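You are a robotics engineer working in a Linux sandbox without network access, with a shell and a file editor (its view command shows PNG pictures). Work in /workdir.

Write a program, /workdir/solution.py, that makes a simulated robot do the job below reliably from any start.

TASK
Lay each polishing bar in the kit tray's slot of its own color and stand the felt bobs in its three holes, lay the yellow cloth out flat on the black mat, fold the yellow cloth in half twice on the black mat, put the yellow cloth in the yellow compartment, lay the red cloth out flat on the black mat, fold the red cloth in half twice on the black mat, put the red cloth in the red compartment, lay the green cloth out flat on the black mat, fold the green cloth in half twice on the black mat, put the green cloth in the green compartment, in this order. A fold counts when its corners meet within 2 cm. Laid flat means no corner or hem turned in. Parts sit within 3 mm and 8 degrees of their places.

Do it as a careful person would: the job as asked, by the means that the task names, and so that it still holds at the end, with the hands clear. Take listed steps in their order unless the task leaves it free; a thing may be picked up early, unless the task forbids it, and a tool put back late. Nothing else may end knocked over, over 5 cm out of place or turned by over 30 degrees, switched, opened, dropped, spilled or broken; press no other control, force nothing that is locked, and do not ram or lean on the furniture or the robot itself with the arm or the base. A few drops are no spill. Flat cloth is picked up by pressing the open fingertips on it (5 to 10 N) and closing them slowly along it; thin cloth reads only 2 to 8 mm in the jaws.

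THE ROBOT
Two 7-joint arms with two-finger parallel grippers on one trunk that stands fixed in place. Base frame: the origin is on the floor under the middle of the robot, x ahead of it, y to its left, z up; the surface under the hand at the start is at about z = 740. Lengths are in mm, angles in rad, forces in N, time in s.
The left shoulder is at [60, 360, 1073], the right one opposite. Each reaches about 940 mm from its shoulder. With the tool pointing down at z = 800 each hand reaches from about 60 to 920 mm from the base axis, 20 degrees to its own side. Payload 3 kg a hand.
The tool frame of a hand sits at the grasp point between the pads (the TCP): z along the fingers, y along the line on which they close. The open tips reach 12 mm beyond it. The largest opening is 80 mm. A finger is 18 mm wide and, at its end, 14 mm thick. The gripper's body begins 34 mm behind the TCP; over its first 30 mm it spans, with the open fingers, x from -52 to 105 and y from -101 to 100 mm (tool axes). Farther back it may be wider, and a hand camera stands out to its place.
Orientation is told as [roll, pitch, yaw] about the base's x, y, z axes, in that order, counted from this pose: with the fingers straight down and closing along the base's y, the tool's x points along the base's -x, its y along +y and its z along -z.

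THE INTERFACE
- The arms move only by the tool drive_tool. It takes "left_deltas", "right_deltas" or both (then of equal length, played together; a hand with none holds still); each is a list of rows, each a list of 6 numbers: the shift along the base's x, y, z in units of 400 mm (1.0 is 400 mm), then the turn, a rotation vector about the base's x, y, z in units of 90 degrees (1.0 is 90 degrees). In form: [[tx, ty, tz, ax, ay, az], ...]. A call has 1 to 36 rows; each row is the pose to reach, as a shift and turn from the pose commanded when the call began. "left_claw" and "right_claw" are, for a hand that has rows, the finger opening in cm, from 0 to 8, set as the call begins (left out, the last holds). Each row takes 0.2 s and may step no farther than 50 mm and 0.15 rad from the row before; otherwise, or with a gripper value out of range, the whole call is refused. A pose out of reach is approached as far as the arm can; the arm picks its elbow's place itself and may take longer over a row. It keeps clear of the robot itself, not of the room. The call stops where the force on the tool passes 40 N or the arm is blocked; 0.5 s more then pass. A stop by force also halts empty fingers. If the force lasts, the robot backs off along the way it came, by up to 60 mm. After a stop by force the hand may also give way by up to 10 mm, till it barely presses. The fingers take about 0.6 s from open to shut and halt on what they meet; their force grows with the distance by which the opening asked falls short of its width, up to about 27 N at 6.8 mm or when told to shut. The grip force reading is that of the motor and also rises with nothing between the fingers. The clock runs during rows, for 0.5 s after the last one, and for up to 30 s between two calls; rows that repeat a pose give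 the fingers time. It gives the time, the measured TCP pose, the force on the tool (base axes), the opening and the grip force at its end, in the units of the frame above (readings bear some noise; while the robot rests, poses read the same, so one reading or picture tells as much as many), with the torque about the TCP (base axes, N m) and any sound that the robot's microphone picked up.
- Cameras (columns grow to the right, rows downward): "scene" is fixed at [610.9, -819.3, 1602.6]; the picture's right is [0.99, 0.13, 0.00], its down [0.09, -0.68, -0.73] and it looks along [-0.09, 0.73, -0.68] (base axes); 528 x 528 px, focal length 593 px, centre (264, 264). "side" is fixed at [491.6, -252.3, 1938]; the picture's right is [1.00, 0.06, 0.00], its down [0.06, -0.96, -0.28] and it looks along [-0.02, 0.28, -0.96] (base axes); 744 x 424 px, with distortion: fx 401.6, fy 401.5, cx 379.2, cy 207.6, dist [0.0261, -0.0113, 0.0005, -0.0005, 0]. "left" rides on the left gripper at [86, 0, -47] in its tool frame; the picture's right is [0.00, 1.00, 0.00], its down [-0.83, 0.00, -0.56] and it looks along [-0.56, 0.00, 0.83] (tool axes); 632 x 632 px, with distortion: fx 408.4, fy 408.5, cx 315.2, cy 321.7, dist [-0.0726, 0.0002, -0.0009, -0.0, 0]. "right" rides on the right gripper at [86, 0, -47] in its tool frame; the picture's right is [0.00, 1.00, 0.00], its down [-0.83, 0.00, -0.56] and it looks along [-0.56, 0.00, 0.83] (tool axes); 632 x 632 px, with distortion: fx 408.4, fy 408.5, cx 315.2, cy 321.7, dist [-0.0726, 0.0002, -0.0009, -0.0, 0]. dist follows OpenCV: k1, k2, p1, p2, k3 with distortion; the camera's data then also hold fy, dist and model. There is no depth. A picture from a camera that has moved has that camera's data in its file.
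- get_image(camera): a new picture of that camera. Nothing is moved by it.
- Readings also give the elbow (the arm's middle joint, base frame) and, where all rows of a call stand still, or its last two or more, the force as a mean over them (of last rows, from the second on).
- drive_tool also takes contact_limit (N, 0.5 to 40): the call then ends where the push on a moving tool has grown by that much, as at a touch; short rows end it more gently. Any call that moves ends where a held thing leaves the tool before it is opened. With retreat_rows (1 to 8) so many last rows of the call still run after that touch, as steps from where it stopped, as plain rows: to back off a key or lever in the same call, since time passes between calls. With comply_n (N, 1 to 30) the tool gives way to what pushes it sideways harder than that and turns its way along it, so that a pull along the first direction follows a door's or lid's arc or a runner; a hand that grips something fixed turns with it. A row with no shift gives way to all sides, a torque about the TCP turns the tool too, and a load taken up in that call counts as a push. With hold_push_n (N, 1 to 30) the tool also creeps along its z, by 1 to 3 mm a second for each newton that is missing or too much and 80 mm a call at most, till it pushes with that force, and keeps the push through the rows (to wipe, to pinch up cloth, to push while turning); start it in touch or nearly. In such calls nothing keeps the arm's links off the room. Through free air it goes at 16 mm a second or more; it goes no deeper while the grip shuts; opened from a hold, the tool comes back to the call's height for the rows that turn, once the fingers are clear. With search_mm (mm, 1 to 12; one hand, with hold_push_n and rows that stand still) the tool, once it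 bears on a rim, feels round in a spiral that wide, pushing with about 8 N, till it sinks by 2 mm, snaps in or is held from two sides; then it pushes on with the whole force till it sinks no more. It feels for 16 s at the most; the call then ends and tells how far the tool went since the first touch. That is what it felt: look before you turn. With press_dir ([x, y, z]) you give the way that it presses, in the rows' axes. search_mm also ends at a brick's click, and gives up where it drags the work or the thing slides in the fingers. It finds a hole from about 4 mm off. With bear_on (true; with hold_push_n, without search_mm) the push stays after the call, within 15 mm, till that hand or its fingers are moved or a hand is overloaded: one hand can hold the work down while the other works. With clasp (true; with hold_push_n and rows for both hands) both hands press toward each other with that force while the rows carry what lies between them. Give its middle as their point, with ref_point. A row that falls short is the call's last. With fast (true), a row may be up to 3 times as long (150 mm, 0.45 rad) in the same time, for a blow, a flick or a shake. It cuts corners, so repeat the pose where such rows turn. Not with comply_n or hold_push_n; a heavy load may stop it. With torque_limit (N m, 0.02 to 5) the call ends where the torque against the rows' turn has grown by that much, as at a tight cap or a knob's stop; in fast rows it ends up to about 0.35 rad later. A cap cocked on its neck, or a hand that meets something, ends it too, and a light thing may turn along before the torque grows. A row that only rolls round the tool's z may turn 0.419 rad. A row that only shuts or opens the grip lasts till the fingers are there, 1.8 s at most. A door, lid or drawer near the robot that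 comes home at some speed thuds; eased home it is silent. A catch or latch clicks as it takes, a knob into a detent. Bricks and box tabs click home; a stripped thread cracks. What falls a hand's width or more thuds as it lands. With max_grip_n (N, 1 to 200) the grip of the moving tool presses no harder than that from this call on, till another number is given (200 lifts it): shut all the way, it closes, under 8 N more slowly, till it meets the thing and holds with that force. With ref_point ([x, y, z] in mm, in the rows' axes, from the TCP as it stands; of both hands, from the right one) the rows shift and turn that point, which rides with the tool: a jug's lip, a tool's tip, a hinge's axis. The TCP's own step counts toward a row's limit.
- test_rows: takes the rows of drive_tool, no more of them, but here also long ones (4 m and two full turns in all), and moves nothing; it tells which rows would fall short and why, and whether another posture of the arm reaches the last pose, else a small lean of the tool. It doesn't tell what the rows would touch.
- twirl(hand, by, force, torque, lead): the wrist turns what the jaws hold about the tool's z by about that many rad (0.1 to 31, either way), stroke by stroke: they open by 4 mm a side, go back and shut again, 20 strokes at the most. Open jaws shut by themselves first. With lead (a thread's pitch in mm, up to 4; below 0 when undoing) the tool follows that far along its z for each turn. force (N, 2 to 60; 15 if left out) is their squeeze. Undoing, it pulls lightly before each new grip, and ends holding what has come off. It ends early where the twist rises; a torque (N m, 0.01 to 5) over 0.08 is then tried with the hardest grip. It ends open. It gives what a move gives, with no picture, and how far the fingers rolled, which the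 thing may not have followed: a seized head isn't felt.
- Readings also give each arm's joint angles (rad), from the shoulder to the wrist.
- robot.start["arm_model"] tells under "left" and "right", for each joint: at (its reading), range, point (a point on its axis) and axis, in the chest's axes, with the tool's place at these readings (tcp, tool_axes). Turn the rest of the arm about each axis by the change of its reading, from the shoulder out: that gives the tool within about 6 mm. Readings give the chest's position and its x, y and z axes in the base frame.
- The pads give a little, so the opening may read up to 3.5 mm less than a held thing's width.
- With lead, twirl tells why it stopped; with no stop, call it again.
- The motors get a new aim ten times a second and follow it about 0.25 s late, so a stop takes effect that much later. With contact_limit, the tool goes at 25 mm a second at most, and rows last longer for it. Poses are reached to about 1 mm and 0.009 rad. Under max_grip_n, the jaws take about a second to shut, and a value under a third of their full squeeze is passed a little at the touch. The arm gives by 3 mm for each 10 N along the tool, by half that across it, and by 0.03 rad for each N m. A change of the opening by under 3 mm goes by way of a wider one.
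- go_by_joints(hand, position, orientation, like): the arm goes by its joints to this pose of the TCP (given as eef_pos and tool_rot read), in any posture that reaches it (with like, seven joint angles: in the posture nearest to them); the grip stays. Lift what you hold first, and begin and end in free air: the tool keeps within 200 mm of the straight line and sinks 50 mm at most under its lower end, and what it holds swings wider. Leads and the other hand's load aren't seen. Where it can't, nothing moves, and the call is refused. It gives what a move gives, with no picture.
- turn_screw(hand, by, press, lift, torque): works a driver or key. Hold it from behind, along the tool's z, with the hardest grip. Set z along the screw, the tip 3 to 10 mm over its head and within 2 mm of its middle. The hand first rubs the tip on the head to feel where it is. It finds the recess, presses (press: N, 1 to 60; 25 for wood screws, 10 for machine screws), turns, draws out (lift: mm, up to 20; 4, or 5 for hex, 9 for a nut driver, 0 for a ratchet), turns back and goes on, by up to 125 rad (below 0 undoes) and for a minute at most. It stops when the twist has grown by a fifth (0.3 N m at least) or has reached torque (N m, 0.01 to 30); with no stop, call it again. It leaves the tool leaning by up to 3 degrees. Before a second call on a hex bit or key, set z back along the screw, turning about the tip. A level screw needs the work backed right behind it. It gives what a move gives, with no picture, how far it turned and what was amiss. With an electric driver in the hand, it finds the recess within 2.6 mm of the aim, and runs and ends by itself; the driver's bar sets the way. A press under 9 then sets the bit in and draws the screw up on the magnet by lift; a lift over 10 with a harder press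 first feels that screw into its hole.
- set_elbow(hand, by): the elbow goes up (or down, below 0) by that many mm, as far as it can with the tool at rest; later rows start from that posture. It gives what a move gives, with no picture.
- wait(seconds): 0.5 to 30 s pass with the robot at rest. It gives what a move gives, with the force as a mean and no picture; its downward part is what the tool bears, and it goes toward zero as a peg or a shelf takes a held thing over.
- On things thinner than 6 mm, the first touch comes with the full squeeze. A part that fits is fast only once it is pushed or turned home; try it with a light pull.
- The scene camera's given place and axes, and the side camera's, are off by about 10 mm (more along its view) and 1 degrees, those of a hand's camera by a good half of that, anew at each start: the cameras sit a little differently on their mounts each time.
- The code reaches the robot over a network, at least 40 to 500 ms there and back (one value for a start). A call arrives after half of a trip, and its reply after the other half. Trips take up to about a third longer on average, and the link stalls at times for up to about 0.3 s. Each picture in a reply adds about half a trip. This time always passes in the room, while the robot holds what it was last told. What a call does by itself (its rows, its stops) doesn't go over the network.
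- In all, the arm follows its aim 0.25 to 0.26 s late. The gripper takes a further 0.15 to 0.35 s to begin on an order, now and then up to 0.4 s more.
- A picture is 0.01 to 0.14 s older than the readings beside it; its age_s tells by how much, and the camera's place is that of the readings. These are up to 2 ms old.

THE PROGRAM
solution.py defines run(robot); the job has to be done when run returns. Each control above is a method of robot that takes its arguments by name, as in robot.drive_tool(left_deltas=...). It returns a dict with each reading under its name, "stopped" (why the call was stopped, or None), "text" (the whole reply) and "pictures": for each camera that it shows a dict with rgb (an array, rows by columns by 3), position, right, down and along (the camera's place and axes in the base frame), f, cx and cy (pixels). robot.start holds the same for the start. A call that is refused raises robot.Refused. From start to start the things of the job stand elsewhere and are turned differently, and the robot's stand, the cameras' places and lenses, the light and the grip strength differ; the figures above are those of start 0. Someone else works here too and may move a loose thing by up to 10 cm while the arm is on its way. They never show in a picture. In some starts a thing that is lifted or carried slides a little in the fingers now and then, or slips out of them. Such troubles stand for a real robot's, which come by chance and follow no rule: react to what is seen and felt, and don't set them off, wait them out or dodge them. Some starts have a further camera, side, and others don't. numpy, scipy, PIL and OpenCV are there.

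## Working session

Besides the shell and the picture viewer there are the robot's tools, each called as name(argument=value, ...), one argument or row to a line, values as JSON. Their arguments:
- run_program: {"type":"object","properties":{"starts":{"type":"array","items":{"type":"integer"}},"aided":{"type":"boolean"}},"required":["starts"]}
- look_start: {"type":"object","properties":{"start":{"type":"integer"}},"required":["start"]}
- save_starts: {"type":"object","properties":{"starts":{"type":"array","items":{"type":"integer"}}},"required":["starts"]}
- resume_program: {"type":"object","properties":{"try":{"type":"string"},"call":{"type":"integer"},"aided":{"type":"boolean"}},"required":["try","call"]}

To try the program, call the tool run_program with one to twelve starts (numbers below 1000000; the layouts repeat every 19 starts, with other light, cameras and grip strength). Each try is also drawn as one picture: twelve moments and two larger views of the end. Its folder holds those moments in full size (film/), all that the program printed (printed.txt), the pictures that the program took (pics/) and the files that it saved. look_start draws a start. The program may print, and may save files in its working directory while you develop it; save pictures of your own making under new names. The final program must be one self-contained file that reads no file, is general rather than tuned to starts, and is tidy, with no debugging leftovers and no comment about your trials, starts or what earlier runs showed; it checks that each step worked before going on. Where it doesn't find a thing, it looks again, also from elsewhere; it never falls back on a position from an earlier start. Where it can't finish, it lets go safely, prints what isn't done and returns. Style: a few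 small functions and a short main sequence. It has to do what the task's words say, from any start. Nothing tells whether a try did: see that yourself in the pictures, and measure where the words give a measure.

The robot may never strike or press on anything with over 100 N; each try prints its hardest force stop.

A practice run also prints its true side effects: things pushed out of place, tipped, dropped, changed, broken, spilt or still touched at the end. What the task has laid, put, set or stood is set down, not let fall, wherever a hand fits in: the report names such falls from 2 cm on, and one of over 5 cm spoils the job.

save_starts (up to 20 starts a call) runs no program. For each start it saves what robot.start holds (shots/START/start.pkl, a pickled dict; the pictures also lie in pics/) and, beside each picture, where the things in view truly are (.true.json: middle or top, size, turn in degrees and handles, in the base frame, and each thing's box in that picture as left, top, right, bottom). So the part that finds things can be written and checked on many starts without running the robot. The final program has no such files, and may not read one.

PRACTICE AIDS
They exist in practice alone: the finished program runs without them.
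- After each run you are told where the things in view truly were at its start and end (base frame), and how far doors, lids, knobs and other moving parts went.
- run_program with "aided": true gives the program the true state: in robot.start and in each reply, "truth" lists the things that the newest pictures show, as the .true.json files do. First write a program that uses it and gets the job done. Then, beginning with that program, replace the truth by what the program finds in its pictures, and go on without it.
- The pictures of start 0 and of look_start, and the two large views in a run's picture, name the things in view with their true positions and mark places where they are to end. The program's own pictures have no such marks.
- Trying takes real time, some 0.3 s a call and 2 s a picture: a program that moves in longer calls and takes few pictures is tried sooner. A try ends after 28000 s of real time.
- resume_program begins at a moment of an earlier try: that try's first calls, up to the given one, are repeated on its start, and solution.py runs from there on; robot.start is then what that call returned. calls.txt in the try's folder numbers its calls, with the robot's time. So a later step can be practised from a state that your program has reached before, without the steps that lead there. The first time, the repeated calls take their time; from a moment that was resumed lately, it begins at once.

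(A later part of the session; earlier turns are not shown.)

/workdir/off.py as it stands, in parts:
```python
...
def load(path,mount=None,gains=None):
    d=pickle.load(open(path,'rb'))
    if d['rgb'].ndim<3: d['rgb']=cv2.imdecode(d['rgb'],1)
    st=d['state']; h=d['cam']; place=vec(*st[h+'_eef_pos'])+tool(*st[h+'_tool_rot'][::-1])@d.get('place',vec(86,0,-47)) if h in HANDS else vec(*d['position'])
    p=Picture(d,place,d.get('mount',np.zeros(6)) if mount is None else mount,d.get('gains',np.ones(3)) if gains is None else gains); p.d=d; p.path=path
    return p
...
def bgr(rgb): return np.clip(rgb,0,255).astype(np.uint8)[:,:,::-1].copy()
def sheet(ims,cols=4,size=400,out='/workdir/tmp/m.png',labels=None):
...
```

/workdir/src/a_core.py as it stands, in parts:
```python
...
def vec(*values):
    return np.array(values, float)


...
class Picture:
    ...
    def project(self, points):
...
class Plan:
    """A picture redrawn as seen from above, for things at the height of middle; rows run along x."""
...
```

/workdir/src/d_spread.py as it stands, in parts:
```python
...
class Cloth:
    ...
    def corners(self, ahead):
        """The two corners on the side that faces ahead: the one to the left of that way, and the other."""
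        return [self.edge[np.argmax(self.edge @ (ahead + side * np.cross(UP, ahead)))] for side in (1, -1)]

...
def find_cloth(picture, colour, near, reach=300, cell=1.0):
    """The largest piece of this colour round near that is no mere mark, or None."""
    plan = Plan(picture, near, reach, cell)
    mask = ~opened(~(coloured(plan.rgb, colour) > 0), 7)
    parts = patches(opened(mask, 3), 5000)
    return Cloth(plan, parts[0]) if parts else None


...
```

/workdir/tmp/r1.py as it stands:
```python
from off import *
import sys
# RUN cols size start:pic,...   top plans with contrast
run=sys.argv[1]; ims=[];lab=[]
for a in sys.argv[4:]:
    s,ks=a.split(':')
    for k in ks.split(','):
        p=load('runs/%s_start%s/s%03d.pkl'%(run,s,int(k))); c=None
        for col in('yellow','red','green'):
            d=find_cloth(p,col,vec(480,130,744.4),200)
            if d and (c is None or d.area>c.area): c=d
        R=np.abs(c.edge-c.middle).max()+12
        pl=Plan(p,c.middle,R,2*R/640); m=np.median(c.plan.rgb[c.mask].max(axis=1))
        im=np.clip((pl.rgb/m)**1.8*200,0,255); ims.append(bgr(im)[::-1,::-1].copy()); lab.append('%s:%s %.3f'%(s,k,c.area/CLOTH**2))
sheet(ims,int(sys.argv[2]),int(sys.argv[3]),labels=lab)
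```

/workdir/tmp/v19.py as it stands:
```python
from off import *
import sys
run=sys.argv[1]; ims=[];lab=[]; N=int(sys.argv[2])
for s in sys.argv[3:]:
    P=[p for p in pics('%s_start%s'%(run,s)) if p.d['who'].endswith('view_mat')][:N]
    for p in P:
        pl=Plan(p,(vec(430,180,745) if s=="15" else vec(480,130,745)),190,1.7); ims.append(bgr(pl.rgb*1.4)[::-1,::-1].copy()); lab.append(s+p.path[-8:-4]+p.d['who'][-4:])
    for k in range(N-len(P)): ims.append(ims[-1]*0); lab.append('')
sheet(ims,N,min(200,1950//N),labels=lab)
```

```bash
cd /workdir && ./py tmp/v19.py 019 10 0 1 2 3 4 5 6 8 9 10 15 17; for s in 0 1 2 3 4 5 6 8 9 10 15 17; do echo "== $s"; grep -h "^VARIANT\|^QUAD\|^TROUBLE\|^UNDER\|^CLAMP\|^DELTA\|Trouble\|Error" runs/019_start$s/log.txt | cut -c1-90 | sed 's/\.[0-9][0-9]//g' | tr '\n' ';'; echo; done
```

```text
== 0
QUAD 227 193 227 184 diag 303 287 stray 16;VARIANT 10 4;QUAD 231 207 231 198 diag 304 311 stray 12;QUAD 244 229 231 245 diag 337 334 stray 14;QUAD 241 223 238 212 diag 321 326 stray 14;QUAD 245 219 228 235 diag 309 346 stray 12;QUAD 240 221 241 182 diag 316 311 stray 7;QUAD 242 244 242 238 diag 343 340 stray 8;DELTA 4;QUAD 241 104 252 129 diag 277 268 stray 14;UNDER 0;    raise Trouble("the hands do not get to the cloth");<run_path>.Trouble: the hands do not get to the cloth;
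== 1
QUAD 231 197 237 193 diag 309 300 stray 10;VARIANT 4 4;QUAD 234 217 243 216 diag 326 318 stray 8;QUAD 241 245 241 241 diag 343 340 stray 5;DELTA 4;    raise Trouble(self.state["stopped"]);<run_path>.Trouble: stopped in row 1 (left hand): the force on the tool passed its limit a;
== 2
QUAD 244 202 231 175 diag 299 306 stray 8;VARIANT 10 6;QUAD 241 203 243 218 diag 317 325 stray 14;QUAD 243 244 243 240 diag 345 342 stray 7;DELTA 8;QUAD 247 122 248 118 diag 275 275 stray 15;UNDER 0;QUAD 93 126 152 134 diag 174 178 stray 15;CLAMP 54 10 5 7;
== 3
QUAD 231 242 192 239 diag 308 331 stray 45;VARIANT 10 4;QUAD 239 212 240 218 diag 325 319 stray 5;QUAD 242 242 242 245 diag 345 342 stray 7;DELTA 8;QUAD 124 242 116 249 diag 278 268 stray 12;UNDER 0;QUAD 116 133 142 137 diag 170 201 stray 25;CLAMP 44 20 4 5;
== 4
QUAD 139 189 212 182 diag 274 230 stray 18;QUAD 238 181 240 216 diag 324 296 stray 18;VARIANT 4 4;QUAD 245 214 239 214 diag 325 321 stray 6;QUAD 245 244 239 244 diag 346 341 stray 9;QUAD 241 212 243 216 diag 325 322 stray 9;QUAD 246 216 234 234 diag 325 333 stray 11;QUAD 243 214 244 214 diag 319 329 stray 4;QUAD 244 234 243 246 diag 345 338 stray 10;DELTA 4;QUAD 244 121 254 128 diag 284 272 stray 15;UNDER 0;QUAD 132 121 147 146 diag 178 207 stray 24;CLAMP 34 10 5 6;
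== 5
QUAD 242 197 233 195 diag 311 305 stray 9;VARIANT 10 6;QUAD 243 220 240 191 diag 325 309 stray 7;QUAD 239 242 238 241 diag 339 340 stray 6;DELTA 4;QUAD 114 247 130 253 diag 271 286 stray 14;UNDER 0;QUAD 137 146 85 158 diag 186 187 stray 21;CLAMP 54 10 5 6;
== 6
QUAD 0 303 2 305 diag 304 303 stray 149;QUAD 241 193 241 210 diag 323 305 stray 10;VARIANT 10 4;QUAD 243 216 238 213 diag 325 320 stray 6;QUAD 243 239 242 245 diag 345 340 stray 4;DELTA 8;QUAD 248 120 242 120 diag 274 272 stray 3;UNDER 0;QUAD 109 208 221 124 diag 162 282 stray 75;CLAMP 44 20 4 2;CLAMP 44 10 5 2;
== 8
QUAD 244 193 231 194 diag 311 303 stray 7;VARIANT 10 6;QUAD 244 216 240 213 diag 329 319 stray 9;QUAD 246 240 238 245 diag 345 341 stray 5;DELTA 4;QUAD 122 248 122 245 diag 274 277 stray 5;UNDER 0;QUAD 120 125 142 124 diag 173 188 stray 16;CLAMP 54 10 5 7;
== 9
QUAD 243 220 228 197 diag 305 324 stray 8;VARIANT 10 4;QUAD 245 217 237 208 diag 326 317 stray 8;QUAD 247 243 239 243 diag 346 341 stray 8;TROUBLE the fingers missed the cloth;QUAD 308 151 11 323 diag 146 315 stray 78;
== 10
QUAD 192 245 214 219 diag 302 314 stray 12;VARIANT 4 4;QUAD 220 210 242 210 diag 313 312 stray 10;QUAD 239 243 239 241 diag 344 337 stray 3;DELTA 8;    raise Trouble(self.state["stopped"]);<run_path>.Trouble: stopped in row 1 (left hand): the force on the tool passed its limit a;
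== 15
TROUBLE stopped in row 1 (left hand): the force on the tool passed its limit at 40 N (the ;QUAD 172 86 192 89 diag 191 212 stray 25;TROUBLE stopped in row 13 (left hand): the held thing left the tool; the commanded pose is;QUAD 68 141 124 133 diag 176 153 stray 20;QUAD 242 175 223 157 diag 282 288 stray 14;
== 17
QUAD 242 195 236 193 diag 309 307 stray 8;VARIANT 10 6;QUAD 244 195 239 220 diag 311 326 stray 6;QUAD 244 240 241 243 diag 348 337 stray 10;TROUBLE the fingers missed the cloth;QUAD 259 198 231 86 diag 233 308 stray 44;
```

View /workdir/tmp/m.png

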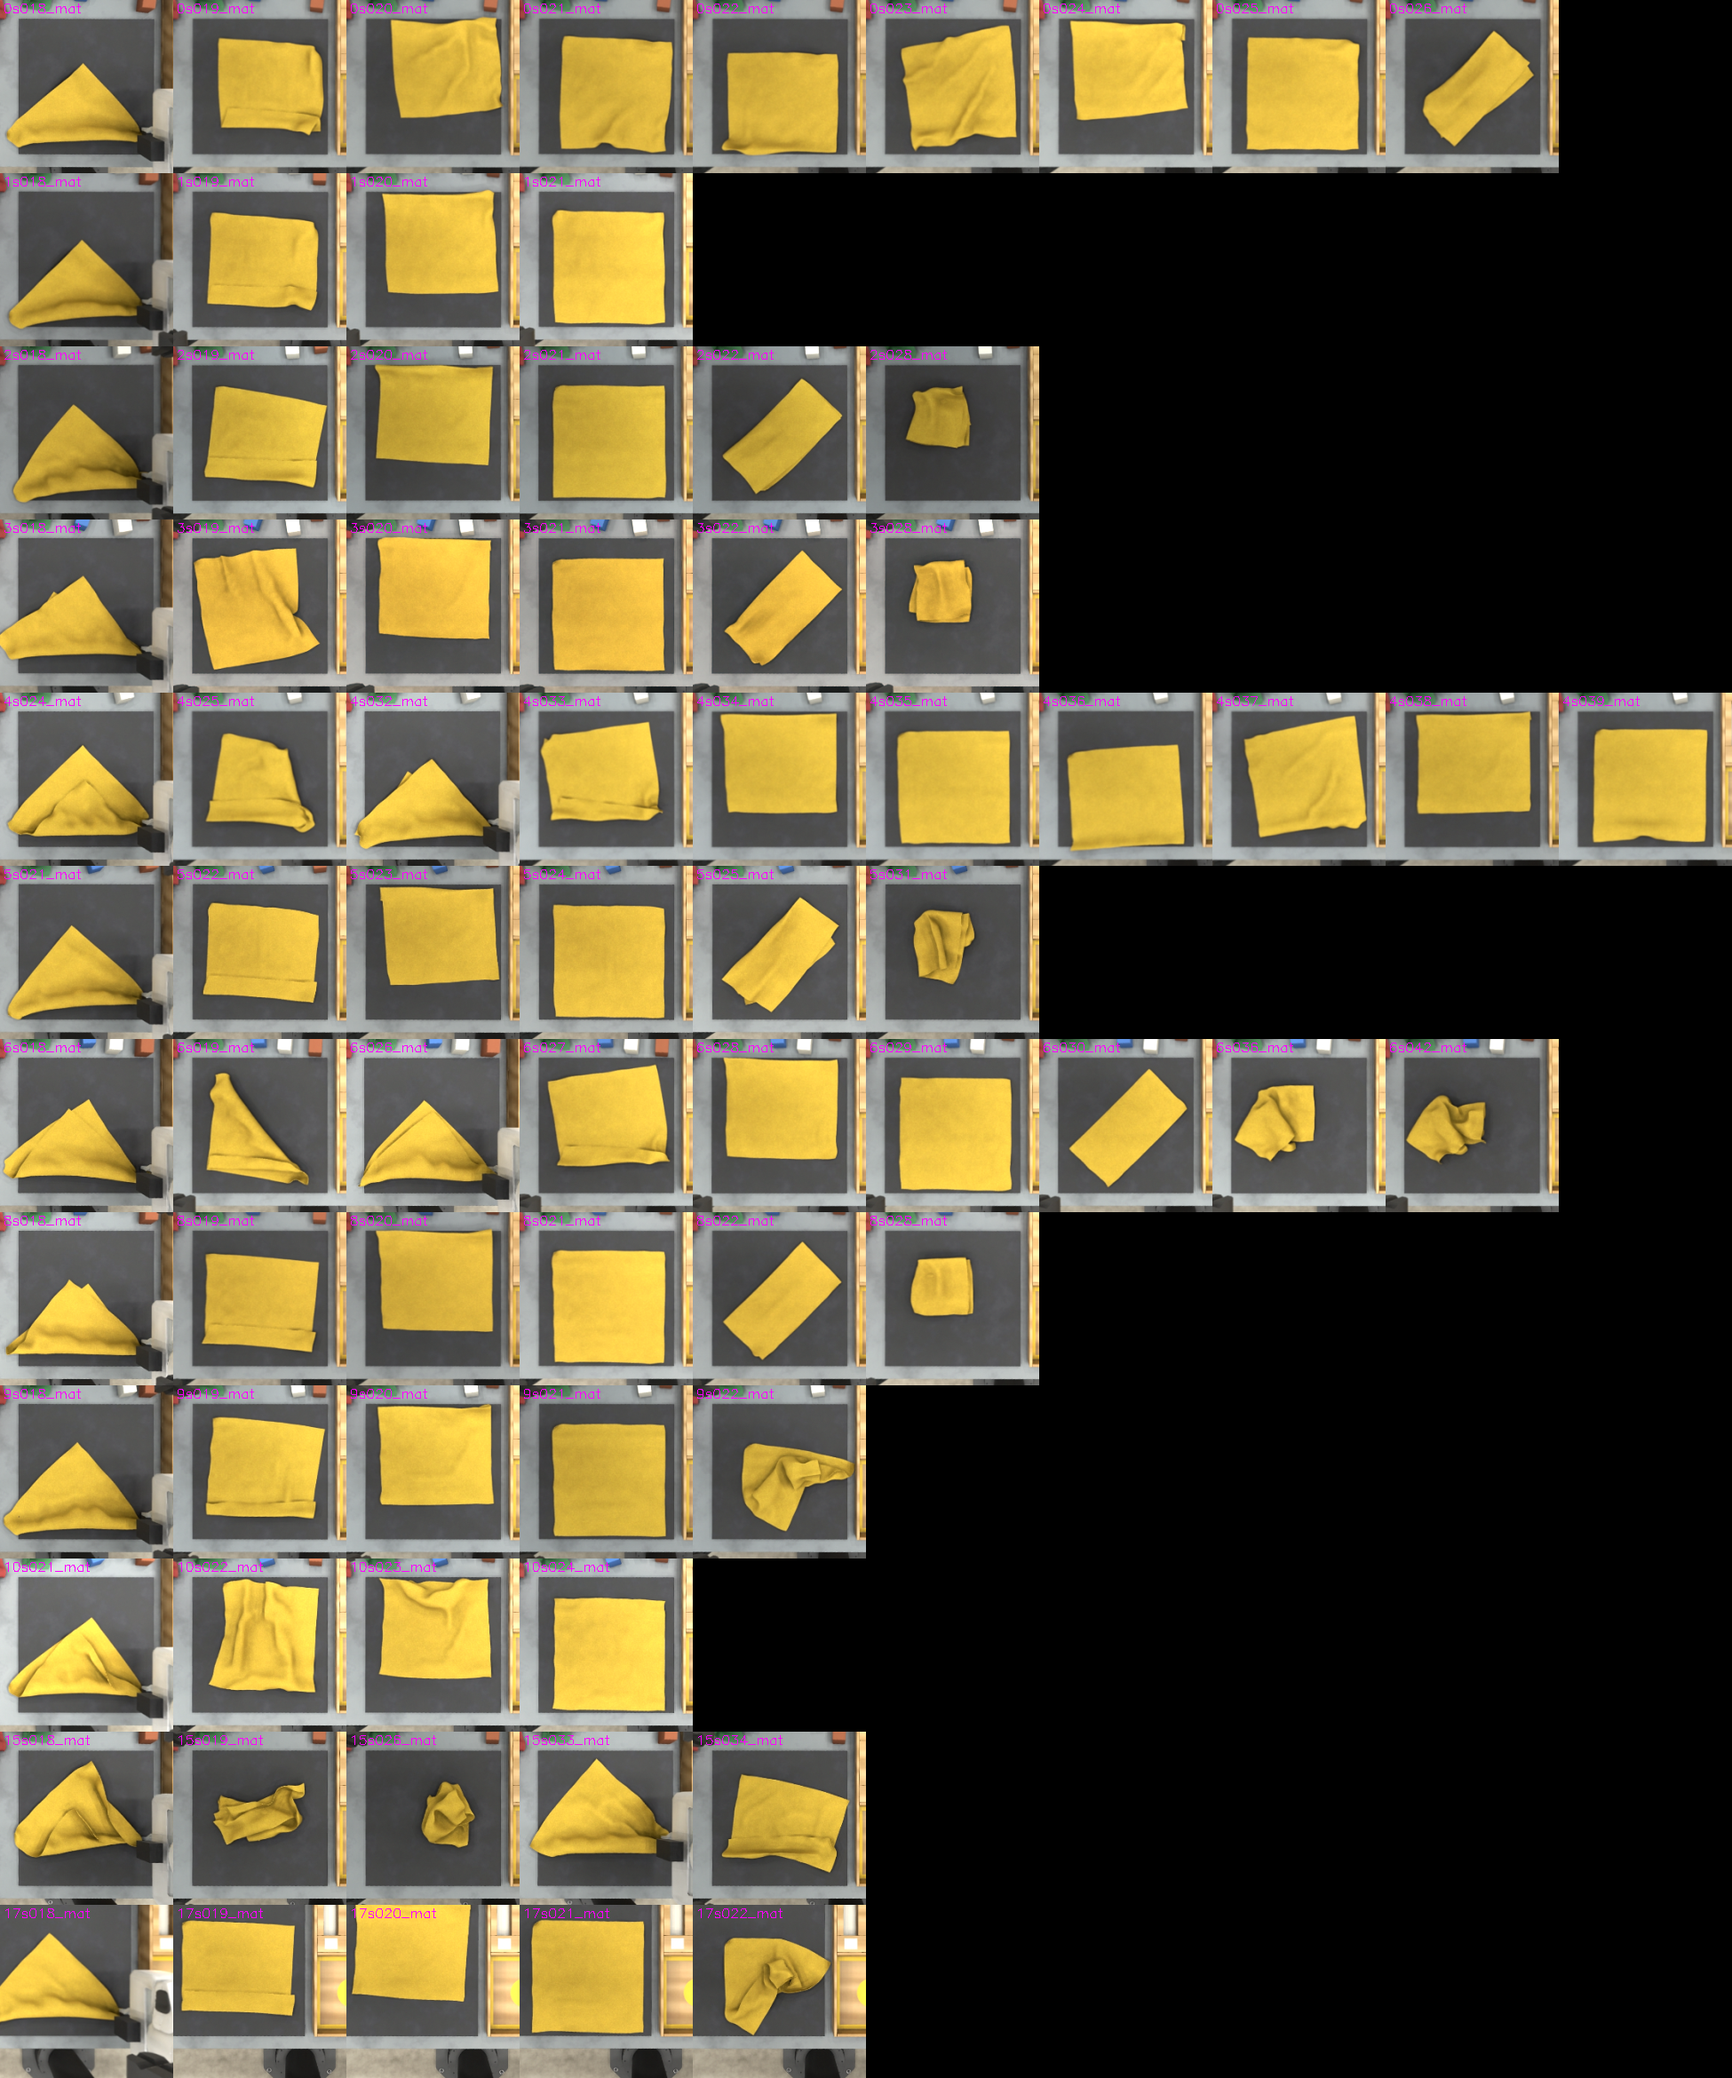

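```bash
cd /workdir && ./py tmp/r1.py 019 4 480 1:20,21 2:20,21 4:34,35 9:20,21 17:20,21 3:20,21
```

```text
(no output)
```

View /workdir/tmp/m.png

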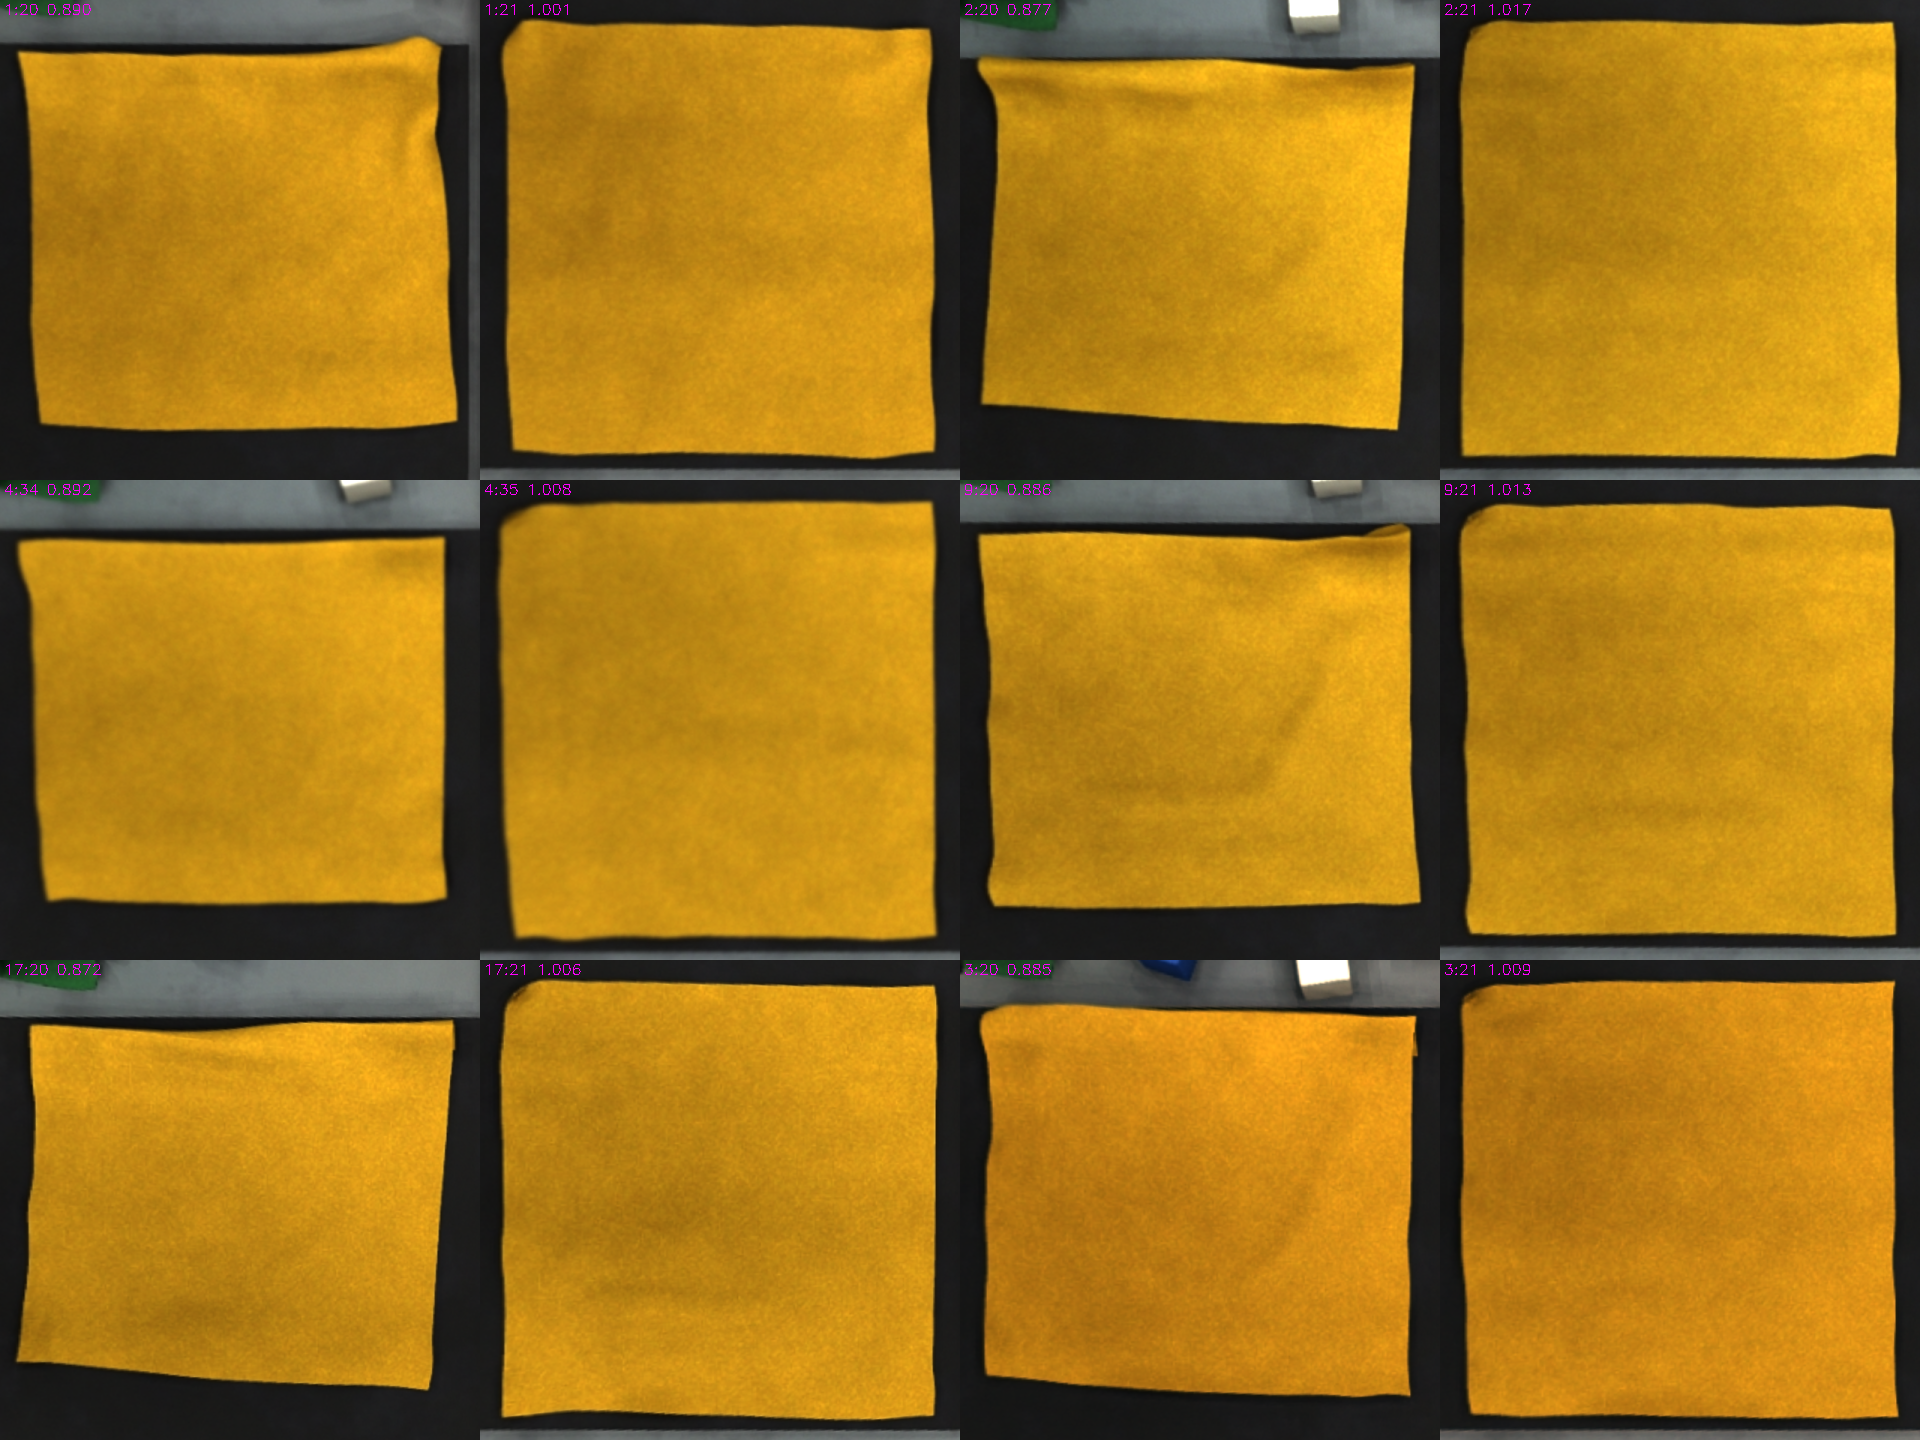

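```bash
cd /workdir && cat > tmp/z1.py <<'E'
from off import *
ims=[];lab=[]
for s,k in ((1,21),(2,21),(3,21),(4,35),(4,39),(5,24),(6,29),(8,21),(9,21),(10,24),(17,21),(0,25),(0,21),(4,37),(0,23)):
    p=load('runs/019_start%d/s%03d.pkl'%(s,k)); c=find_cloth(p,'yellow',vec(480,130,744.4),230)
    q=c.corners(vec(1,0,0))[0]; u,v=p.project(q).astype(int)
    im=cv2.resize(bgr(p.rgb*1.2)[v-25:v+35,u-30:u+30],(360,360),interpolation=cv2.INTER_CUBIC); ims.append(im); lab.append('%d:%d'%(s,k))
sheet(ims,5,360,labels=lab)
E
./py tmp/z1.py; cp tmp/m.png tmp/m1.png; for s in 1 10; do grep -n -B8 "^Traceback" runs/019_start$s/log.txt | cut -c1-250; done; grep -B22 "^TROUBLE" runs/019_start9/log.txt | cut -c1-230
```

```text
132-t234 fold1/pinch/touch/press n3 l[461.7,229.2,757.0] F[1,0,4] w47.4 g0 T[2,-3] r[459.5,14.7,757.1] F[0,0,2] w47.7 g0 T[1,-3] stopped in row 3 (left hand): the force on the tool passed its limit at 40 N (the readings are from 
133-t236 fold1/pinch n1 l[461.3,228.9,757.6] F[1,-1,0] w2.2 g10 T[4,2] r[460.1,15.1,757.1] F[0,0,1] w2.5 g6 T[-4,-1] stopped in row 1 (left hand): the force on the tool passed its limit at 40 N (the readings are from 
134-t238 fold1/pinch/press n3 l[461.2,228.7,756.7] F[-3,1,6] w2.2 g10 T[14,4] r[460.0,15.2,756.9] F[-1,-2,4] w2.5 g7 T[1,1] 
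135-t238 fold1/pinch n1 l[461.2,228.6,757.8] F[0,0,1] w2.2 g9 T[4,1] r[460.0,15.0,757.1] F[-1,-1,0] w2.5 g6 T[-2,-1] stopped in row 1 (left hand): the force on the tool passed its limit at 40 N (the readings are from 
136-t240 fold1/pinch/press n3 l[460.8,228.2,757.0] F[0,0,1] w2.2 g10 T[-1,3] r[460.0,15.2,756.9] F[0,-2,6] w2.5 g7 T[-1,-3] 
137-t241 fold1/pinch n1 l[461.2,228.1,756.6] F[-6,3,22] w2.2 g10 T[16,-9] r[460.0,15.3,756.9] F[-2,-2,6] w2.5 g6 T[-6,-5] 
138-PINCH 48.00 [('l', 2.2), ('r', 2.5)]
139-t242 fold1/lay/hang n15 l[461.1,227.9,757.5] F[0,0,1] w2.2 g10 r[459.9,15.2,757.1] F[0,-1,0] w2.5 g7 stopped in row 1 (left hand): the force on the tool passed its limit at 40 N (the readings are from 
140:Traceback (most recent call last):
157-t247 fold1/pinch/press n3 l[457.1,228.5,757.5] F[2,0,1] w2.2 g31 T[-5,1] 
158-t248 fold1/pinch n1 l[457.1,228.4,757.3] F[-1,0,2] w2.2 g32 T[2,0] stopped in row 1 (left hand): the force on the tool passed its limit at 40 N (the readings are from 
159-t249 fold1/pinch/press n3 l[457.0,228.4,756.9] F[0,-1,8] w2.2 g31 T[-3,-5] stopped in row 3 (left hand): the force on the tool passed its limit at 40 N (the readings are from 
160-t250 fold1/pinch/press n3 l[456.8,228.3,756.8] F[-9,4,32] w2.2 g32 T[29,-19] 
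161-t251 fold1/pinch n1 l[457.1,228.3,757.9] F[1,-1,1] w2.2 g31 T[2,2] stopped in row 1 (left hand): the force on the tool passed its limit at 40 N (the readings are from 
162-t253 fold1/pinch/press n3 l[457.3,228.3,756.9] F[-9,4,27] w2.2 g32 T[9,-6] 
163-PINCH 54.00 [('l', 2.2)]
164-t253 fold1/lay/hang n15 l[456.8,228.2,757.8] F[1,0,0] w2.2 g31 r[452.8,16.1,757.4] F[0,0,0] w1.7 g6 stopped in row 1 (left hand): the force on the tool passed its limit at 40 N (the readings are from 
165:Traceback (most recent call last):
t257 lay_anew/pinch n1 l[375.4,226.4,756.9] F[1,2,1] w14.4 g0 T[-2,-6] r[374.3,16.2,757.2] F[1,1,0] w4.3 g0 T[3,-2] stopped in row 1 (left hand): the force on the tool passed its limit at 40 N (the readings are from 
t258 lay_anew/pinch/press n3 l[375.3,226.1,757.4] F[-1,2,0] w0.0 g31 T[-9,-9] r[374.1,16.4,757.3] F[0,0,1] w1.9 g43 T[5,1] stopped in row 3 (left hand): the force on the tool passed its limit at 40 N (the readings are from 
t260 lay_anew/pinch/press n3 l[376.1,225.3,756.6] F[0,0,3] w0.0 g30 T[-29,-18] r[374.0,16.4,757.4] F[-1,0,0] w1.9 g42 T[4,4] stopped in row 3 (left hand): the force on the tool passed its limit at 40 N (the readings are from 
t262 lay_anew/pinch/press n3 l[376.6,225.7,756.9] F[0,0,0] w0.0 g30 T[-4,-1] r[374.1,16.4,757.4] F[0,0,0] w1.9 g42 T[2,-1] stopped in row 3 (left hand): the force on the tool passed its limit at 40 N (the readings are from 
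t263 lay_anew/pinch n1 l[376.9,225.2,756.9] F[0,0,5] w0.0 g31 T[-2,0] r[374.2,16.3,757.2] F[0,0,1] w1.9 g42 T[-2,3] stopped in row 1 (left hand): the force on the tool passed its limit at 40 N (the readings are from 
t264 lay_anew/pinch/press n3 l[376.5,225.1,757.3] F[-2,1,1] w0.0 g30 T[-3,-7] r[374.3,16.2,757.0] F[-2,-1,6] w1.9 g42 T[-4,-1] 
t266 lay_anew/pinch n1 l[376.8,224.9,757.7] F[-1,0,2] w0.0 g31 T[-3,0] r[374.1,16.2,757.2] F[0,1,1] w1.9 g42 T[0,2] 
PINCH 54.00 [('l', 0.0), ('r', 1.9)]
t267 lay_anew/pinch/lift n1 l[376.8,224.7,766.8] F[1,1,0] w0.0 g30 
t268 lay_anew/pinch/touch n1 l[376.6,224.6,767.0] F[1,0,0] w60.5 g0 
t270 lay_anew/pinch/touch n2 l[376.3,227.0,767.1] F[0,0,0] w60.5 g0 
t271 lay_anew/pinch/touch n3 l[374.9,227.0,759.8] F[-1,0,0] w60.5 g0 
t273 lay_anew/pinch/touch n3 l[374.5,226.1,758.0] F[-1,2,1] w60.5 g0 stopped in row 3 (left hand): the force on the tool passed its limit at 40 N (the readings are from 
t276 lay_anew/pinch/touch/press n3 l[375.3,225.6,756.9] F[1,-1,3] w59.4 g0 T[-14,-9] stopped in row 3 (left hand): the force on the tool passed its limit at 40 N (the readings are from 
t277 lay_anew/pinch/touch/press n3 l[375.4,225.3,756.8] F[-2,2,1] w59.4 g0 T[-16,-37] 
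t279 lay_anew/pinch n1 l[375.4,225.8,756.9] F[-2,1,12] w28.2 g0 T[-7,-7] stopped in row 1 (left hand): the force on the tool passed its limit at 40 N (the readings are from 
t281 lay_anew/pinch/press n3 l[376.0,225.8,757.0] F[-1,2,6] w0.0 g10 T[3,-5] stopped in row 3 (left hand): the force on the tool passed its limit at 40 N (the readings are from 
t282 lay_anew/pinch/press n3 l[376.2,225.4,757.0] F[0,0,0] w0.0 g10 T[-12,-9] stopped in row 3 (left hand): the force on the tool passed its limit at 40 N (the readings are from 
t284 lay_anew/pinch/press n3 l[376.8,224.9,757.1] F[0,0,0] w0.0 g11 T[-6,-4] stopped in row 3 (left hand): the force on the tool passed its limit at 40 N (the readings are from 
t285 lay_anew/pinch n1 l[377.2,224.6,756.8] F[-9,3,35] w0.0 g11 T[9,-20] 
PINCH 60.00 [('l', 0.0)]
t287 lay_anew/pinch/lift n1 l[376.5,225.3,769.4] F[0,0,0] w0.0 g11 
TROUBLE the fingers missed the cloth
```

View /workdir/tmp/m1.png

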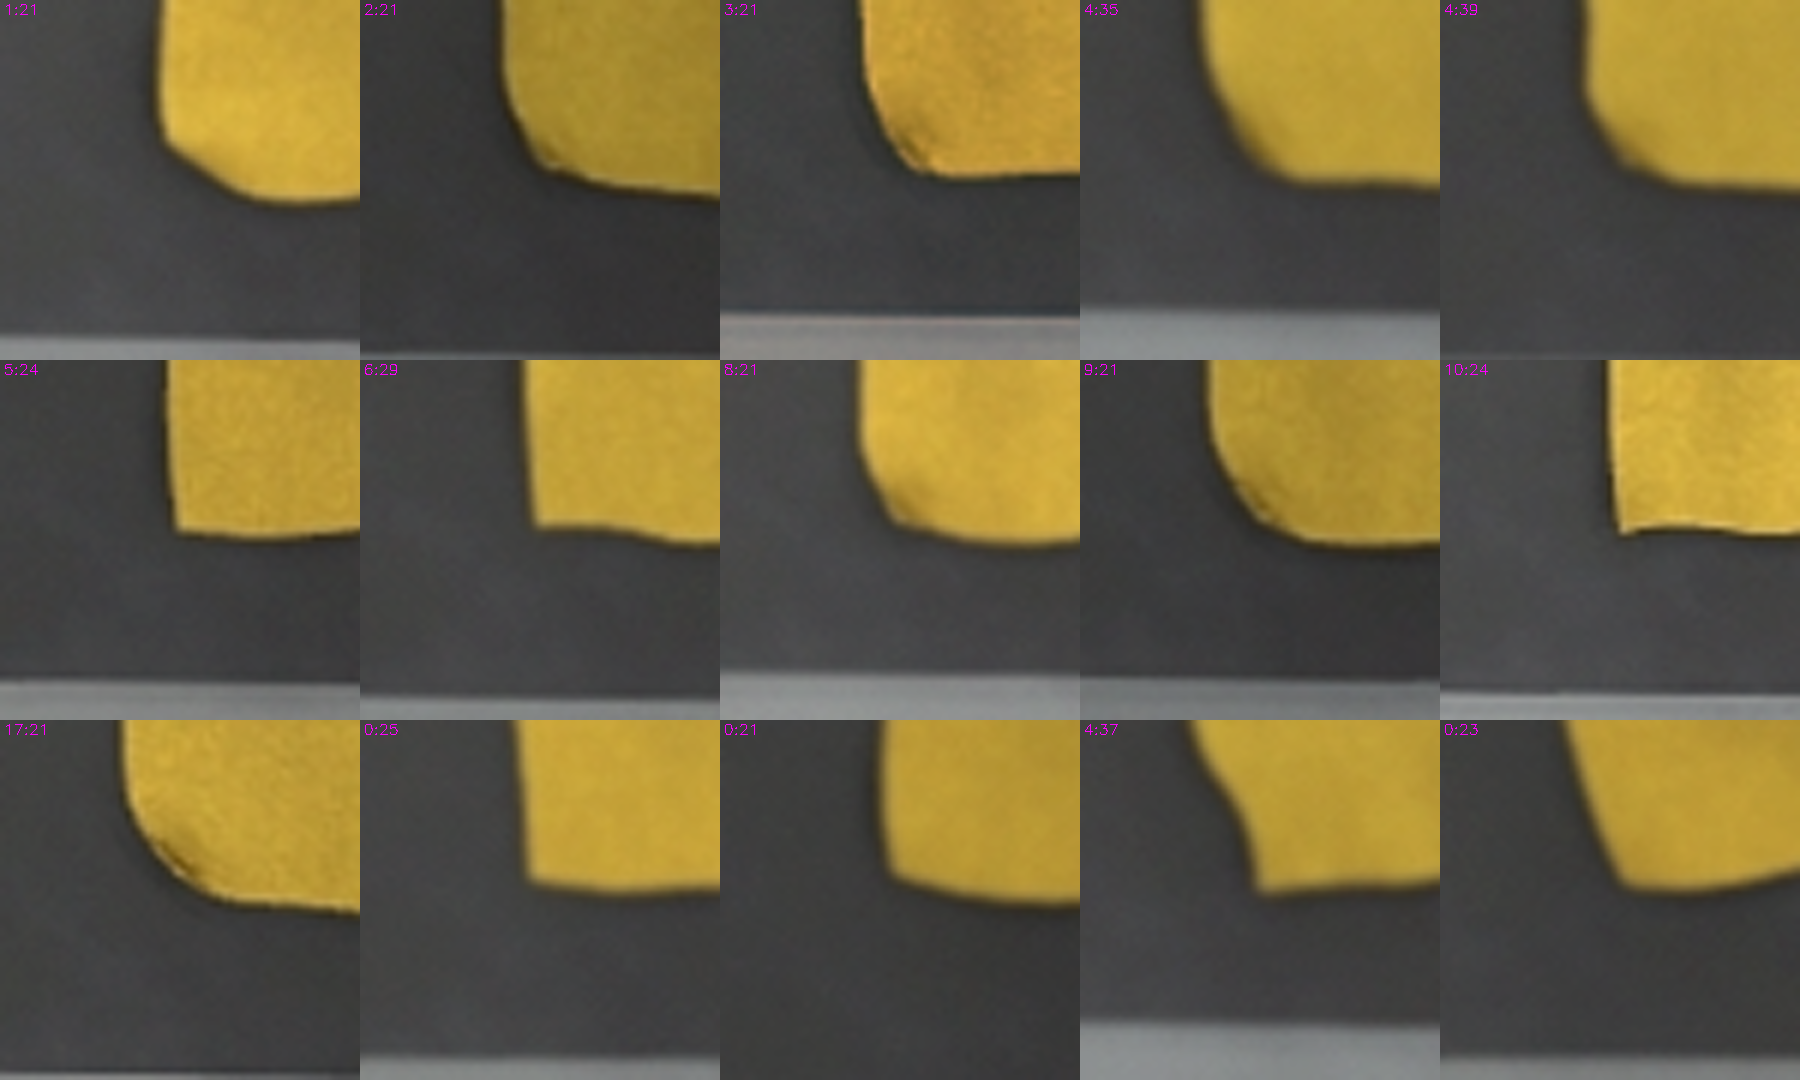

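```bash
cd /workdir && cat > tmp/z1.py <<'E'
from off import *
rows=[[],[],[],[]]
L=((1,19),(2,19),(3,19),(4,33),(5,22),(6,27),(8,19),(9,19),(10,22),(17,19),(0,19))
ims=[];lab=[]
for dk,ci in ((0,0),(0,1),(1,0),(1,1),(2,0),(2,1)):
  for s,k in L:
    p=load('runs/019_start%d/s%03d.pkl'%(s,k+dk)); c=find_cloth(p,'yellow',vec(480,130,744.4),230)
    q=c.corners(vec(1,0,0))[ci]; pl=Plan(p,q-vec(12,12*(1-2*ci),0),32,.36)
    m=np.median(c.plan.rgb[c.mask].max(axis=1)); ims.append(bgr(np.clip((pl.rgb/m)**1.5*200,0,255))[::-1,::-1].copy()); lab.append('%d:%d'%(s,k+dk))
sheet(ims,11,176,labels=lab)
E
./py tmp/z1.py; cp tmp/m.png tmp/m1.png; ./py tmp/r1.py 019 4 480 2:22,28 3:22,28 8:22,28 5:25,31 4:40,46 6:30,36
```

```text
(no output)
```

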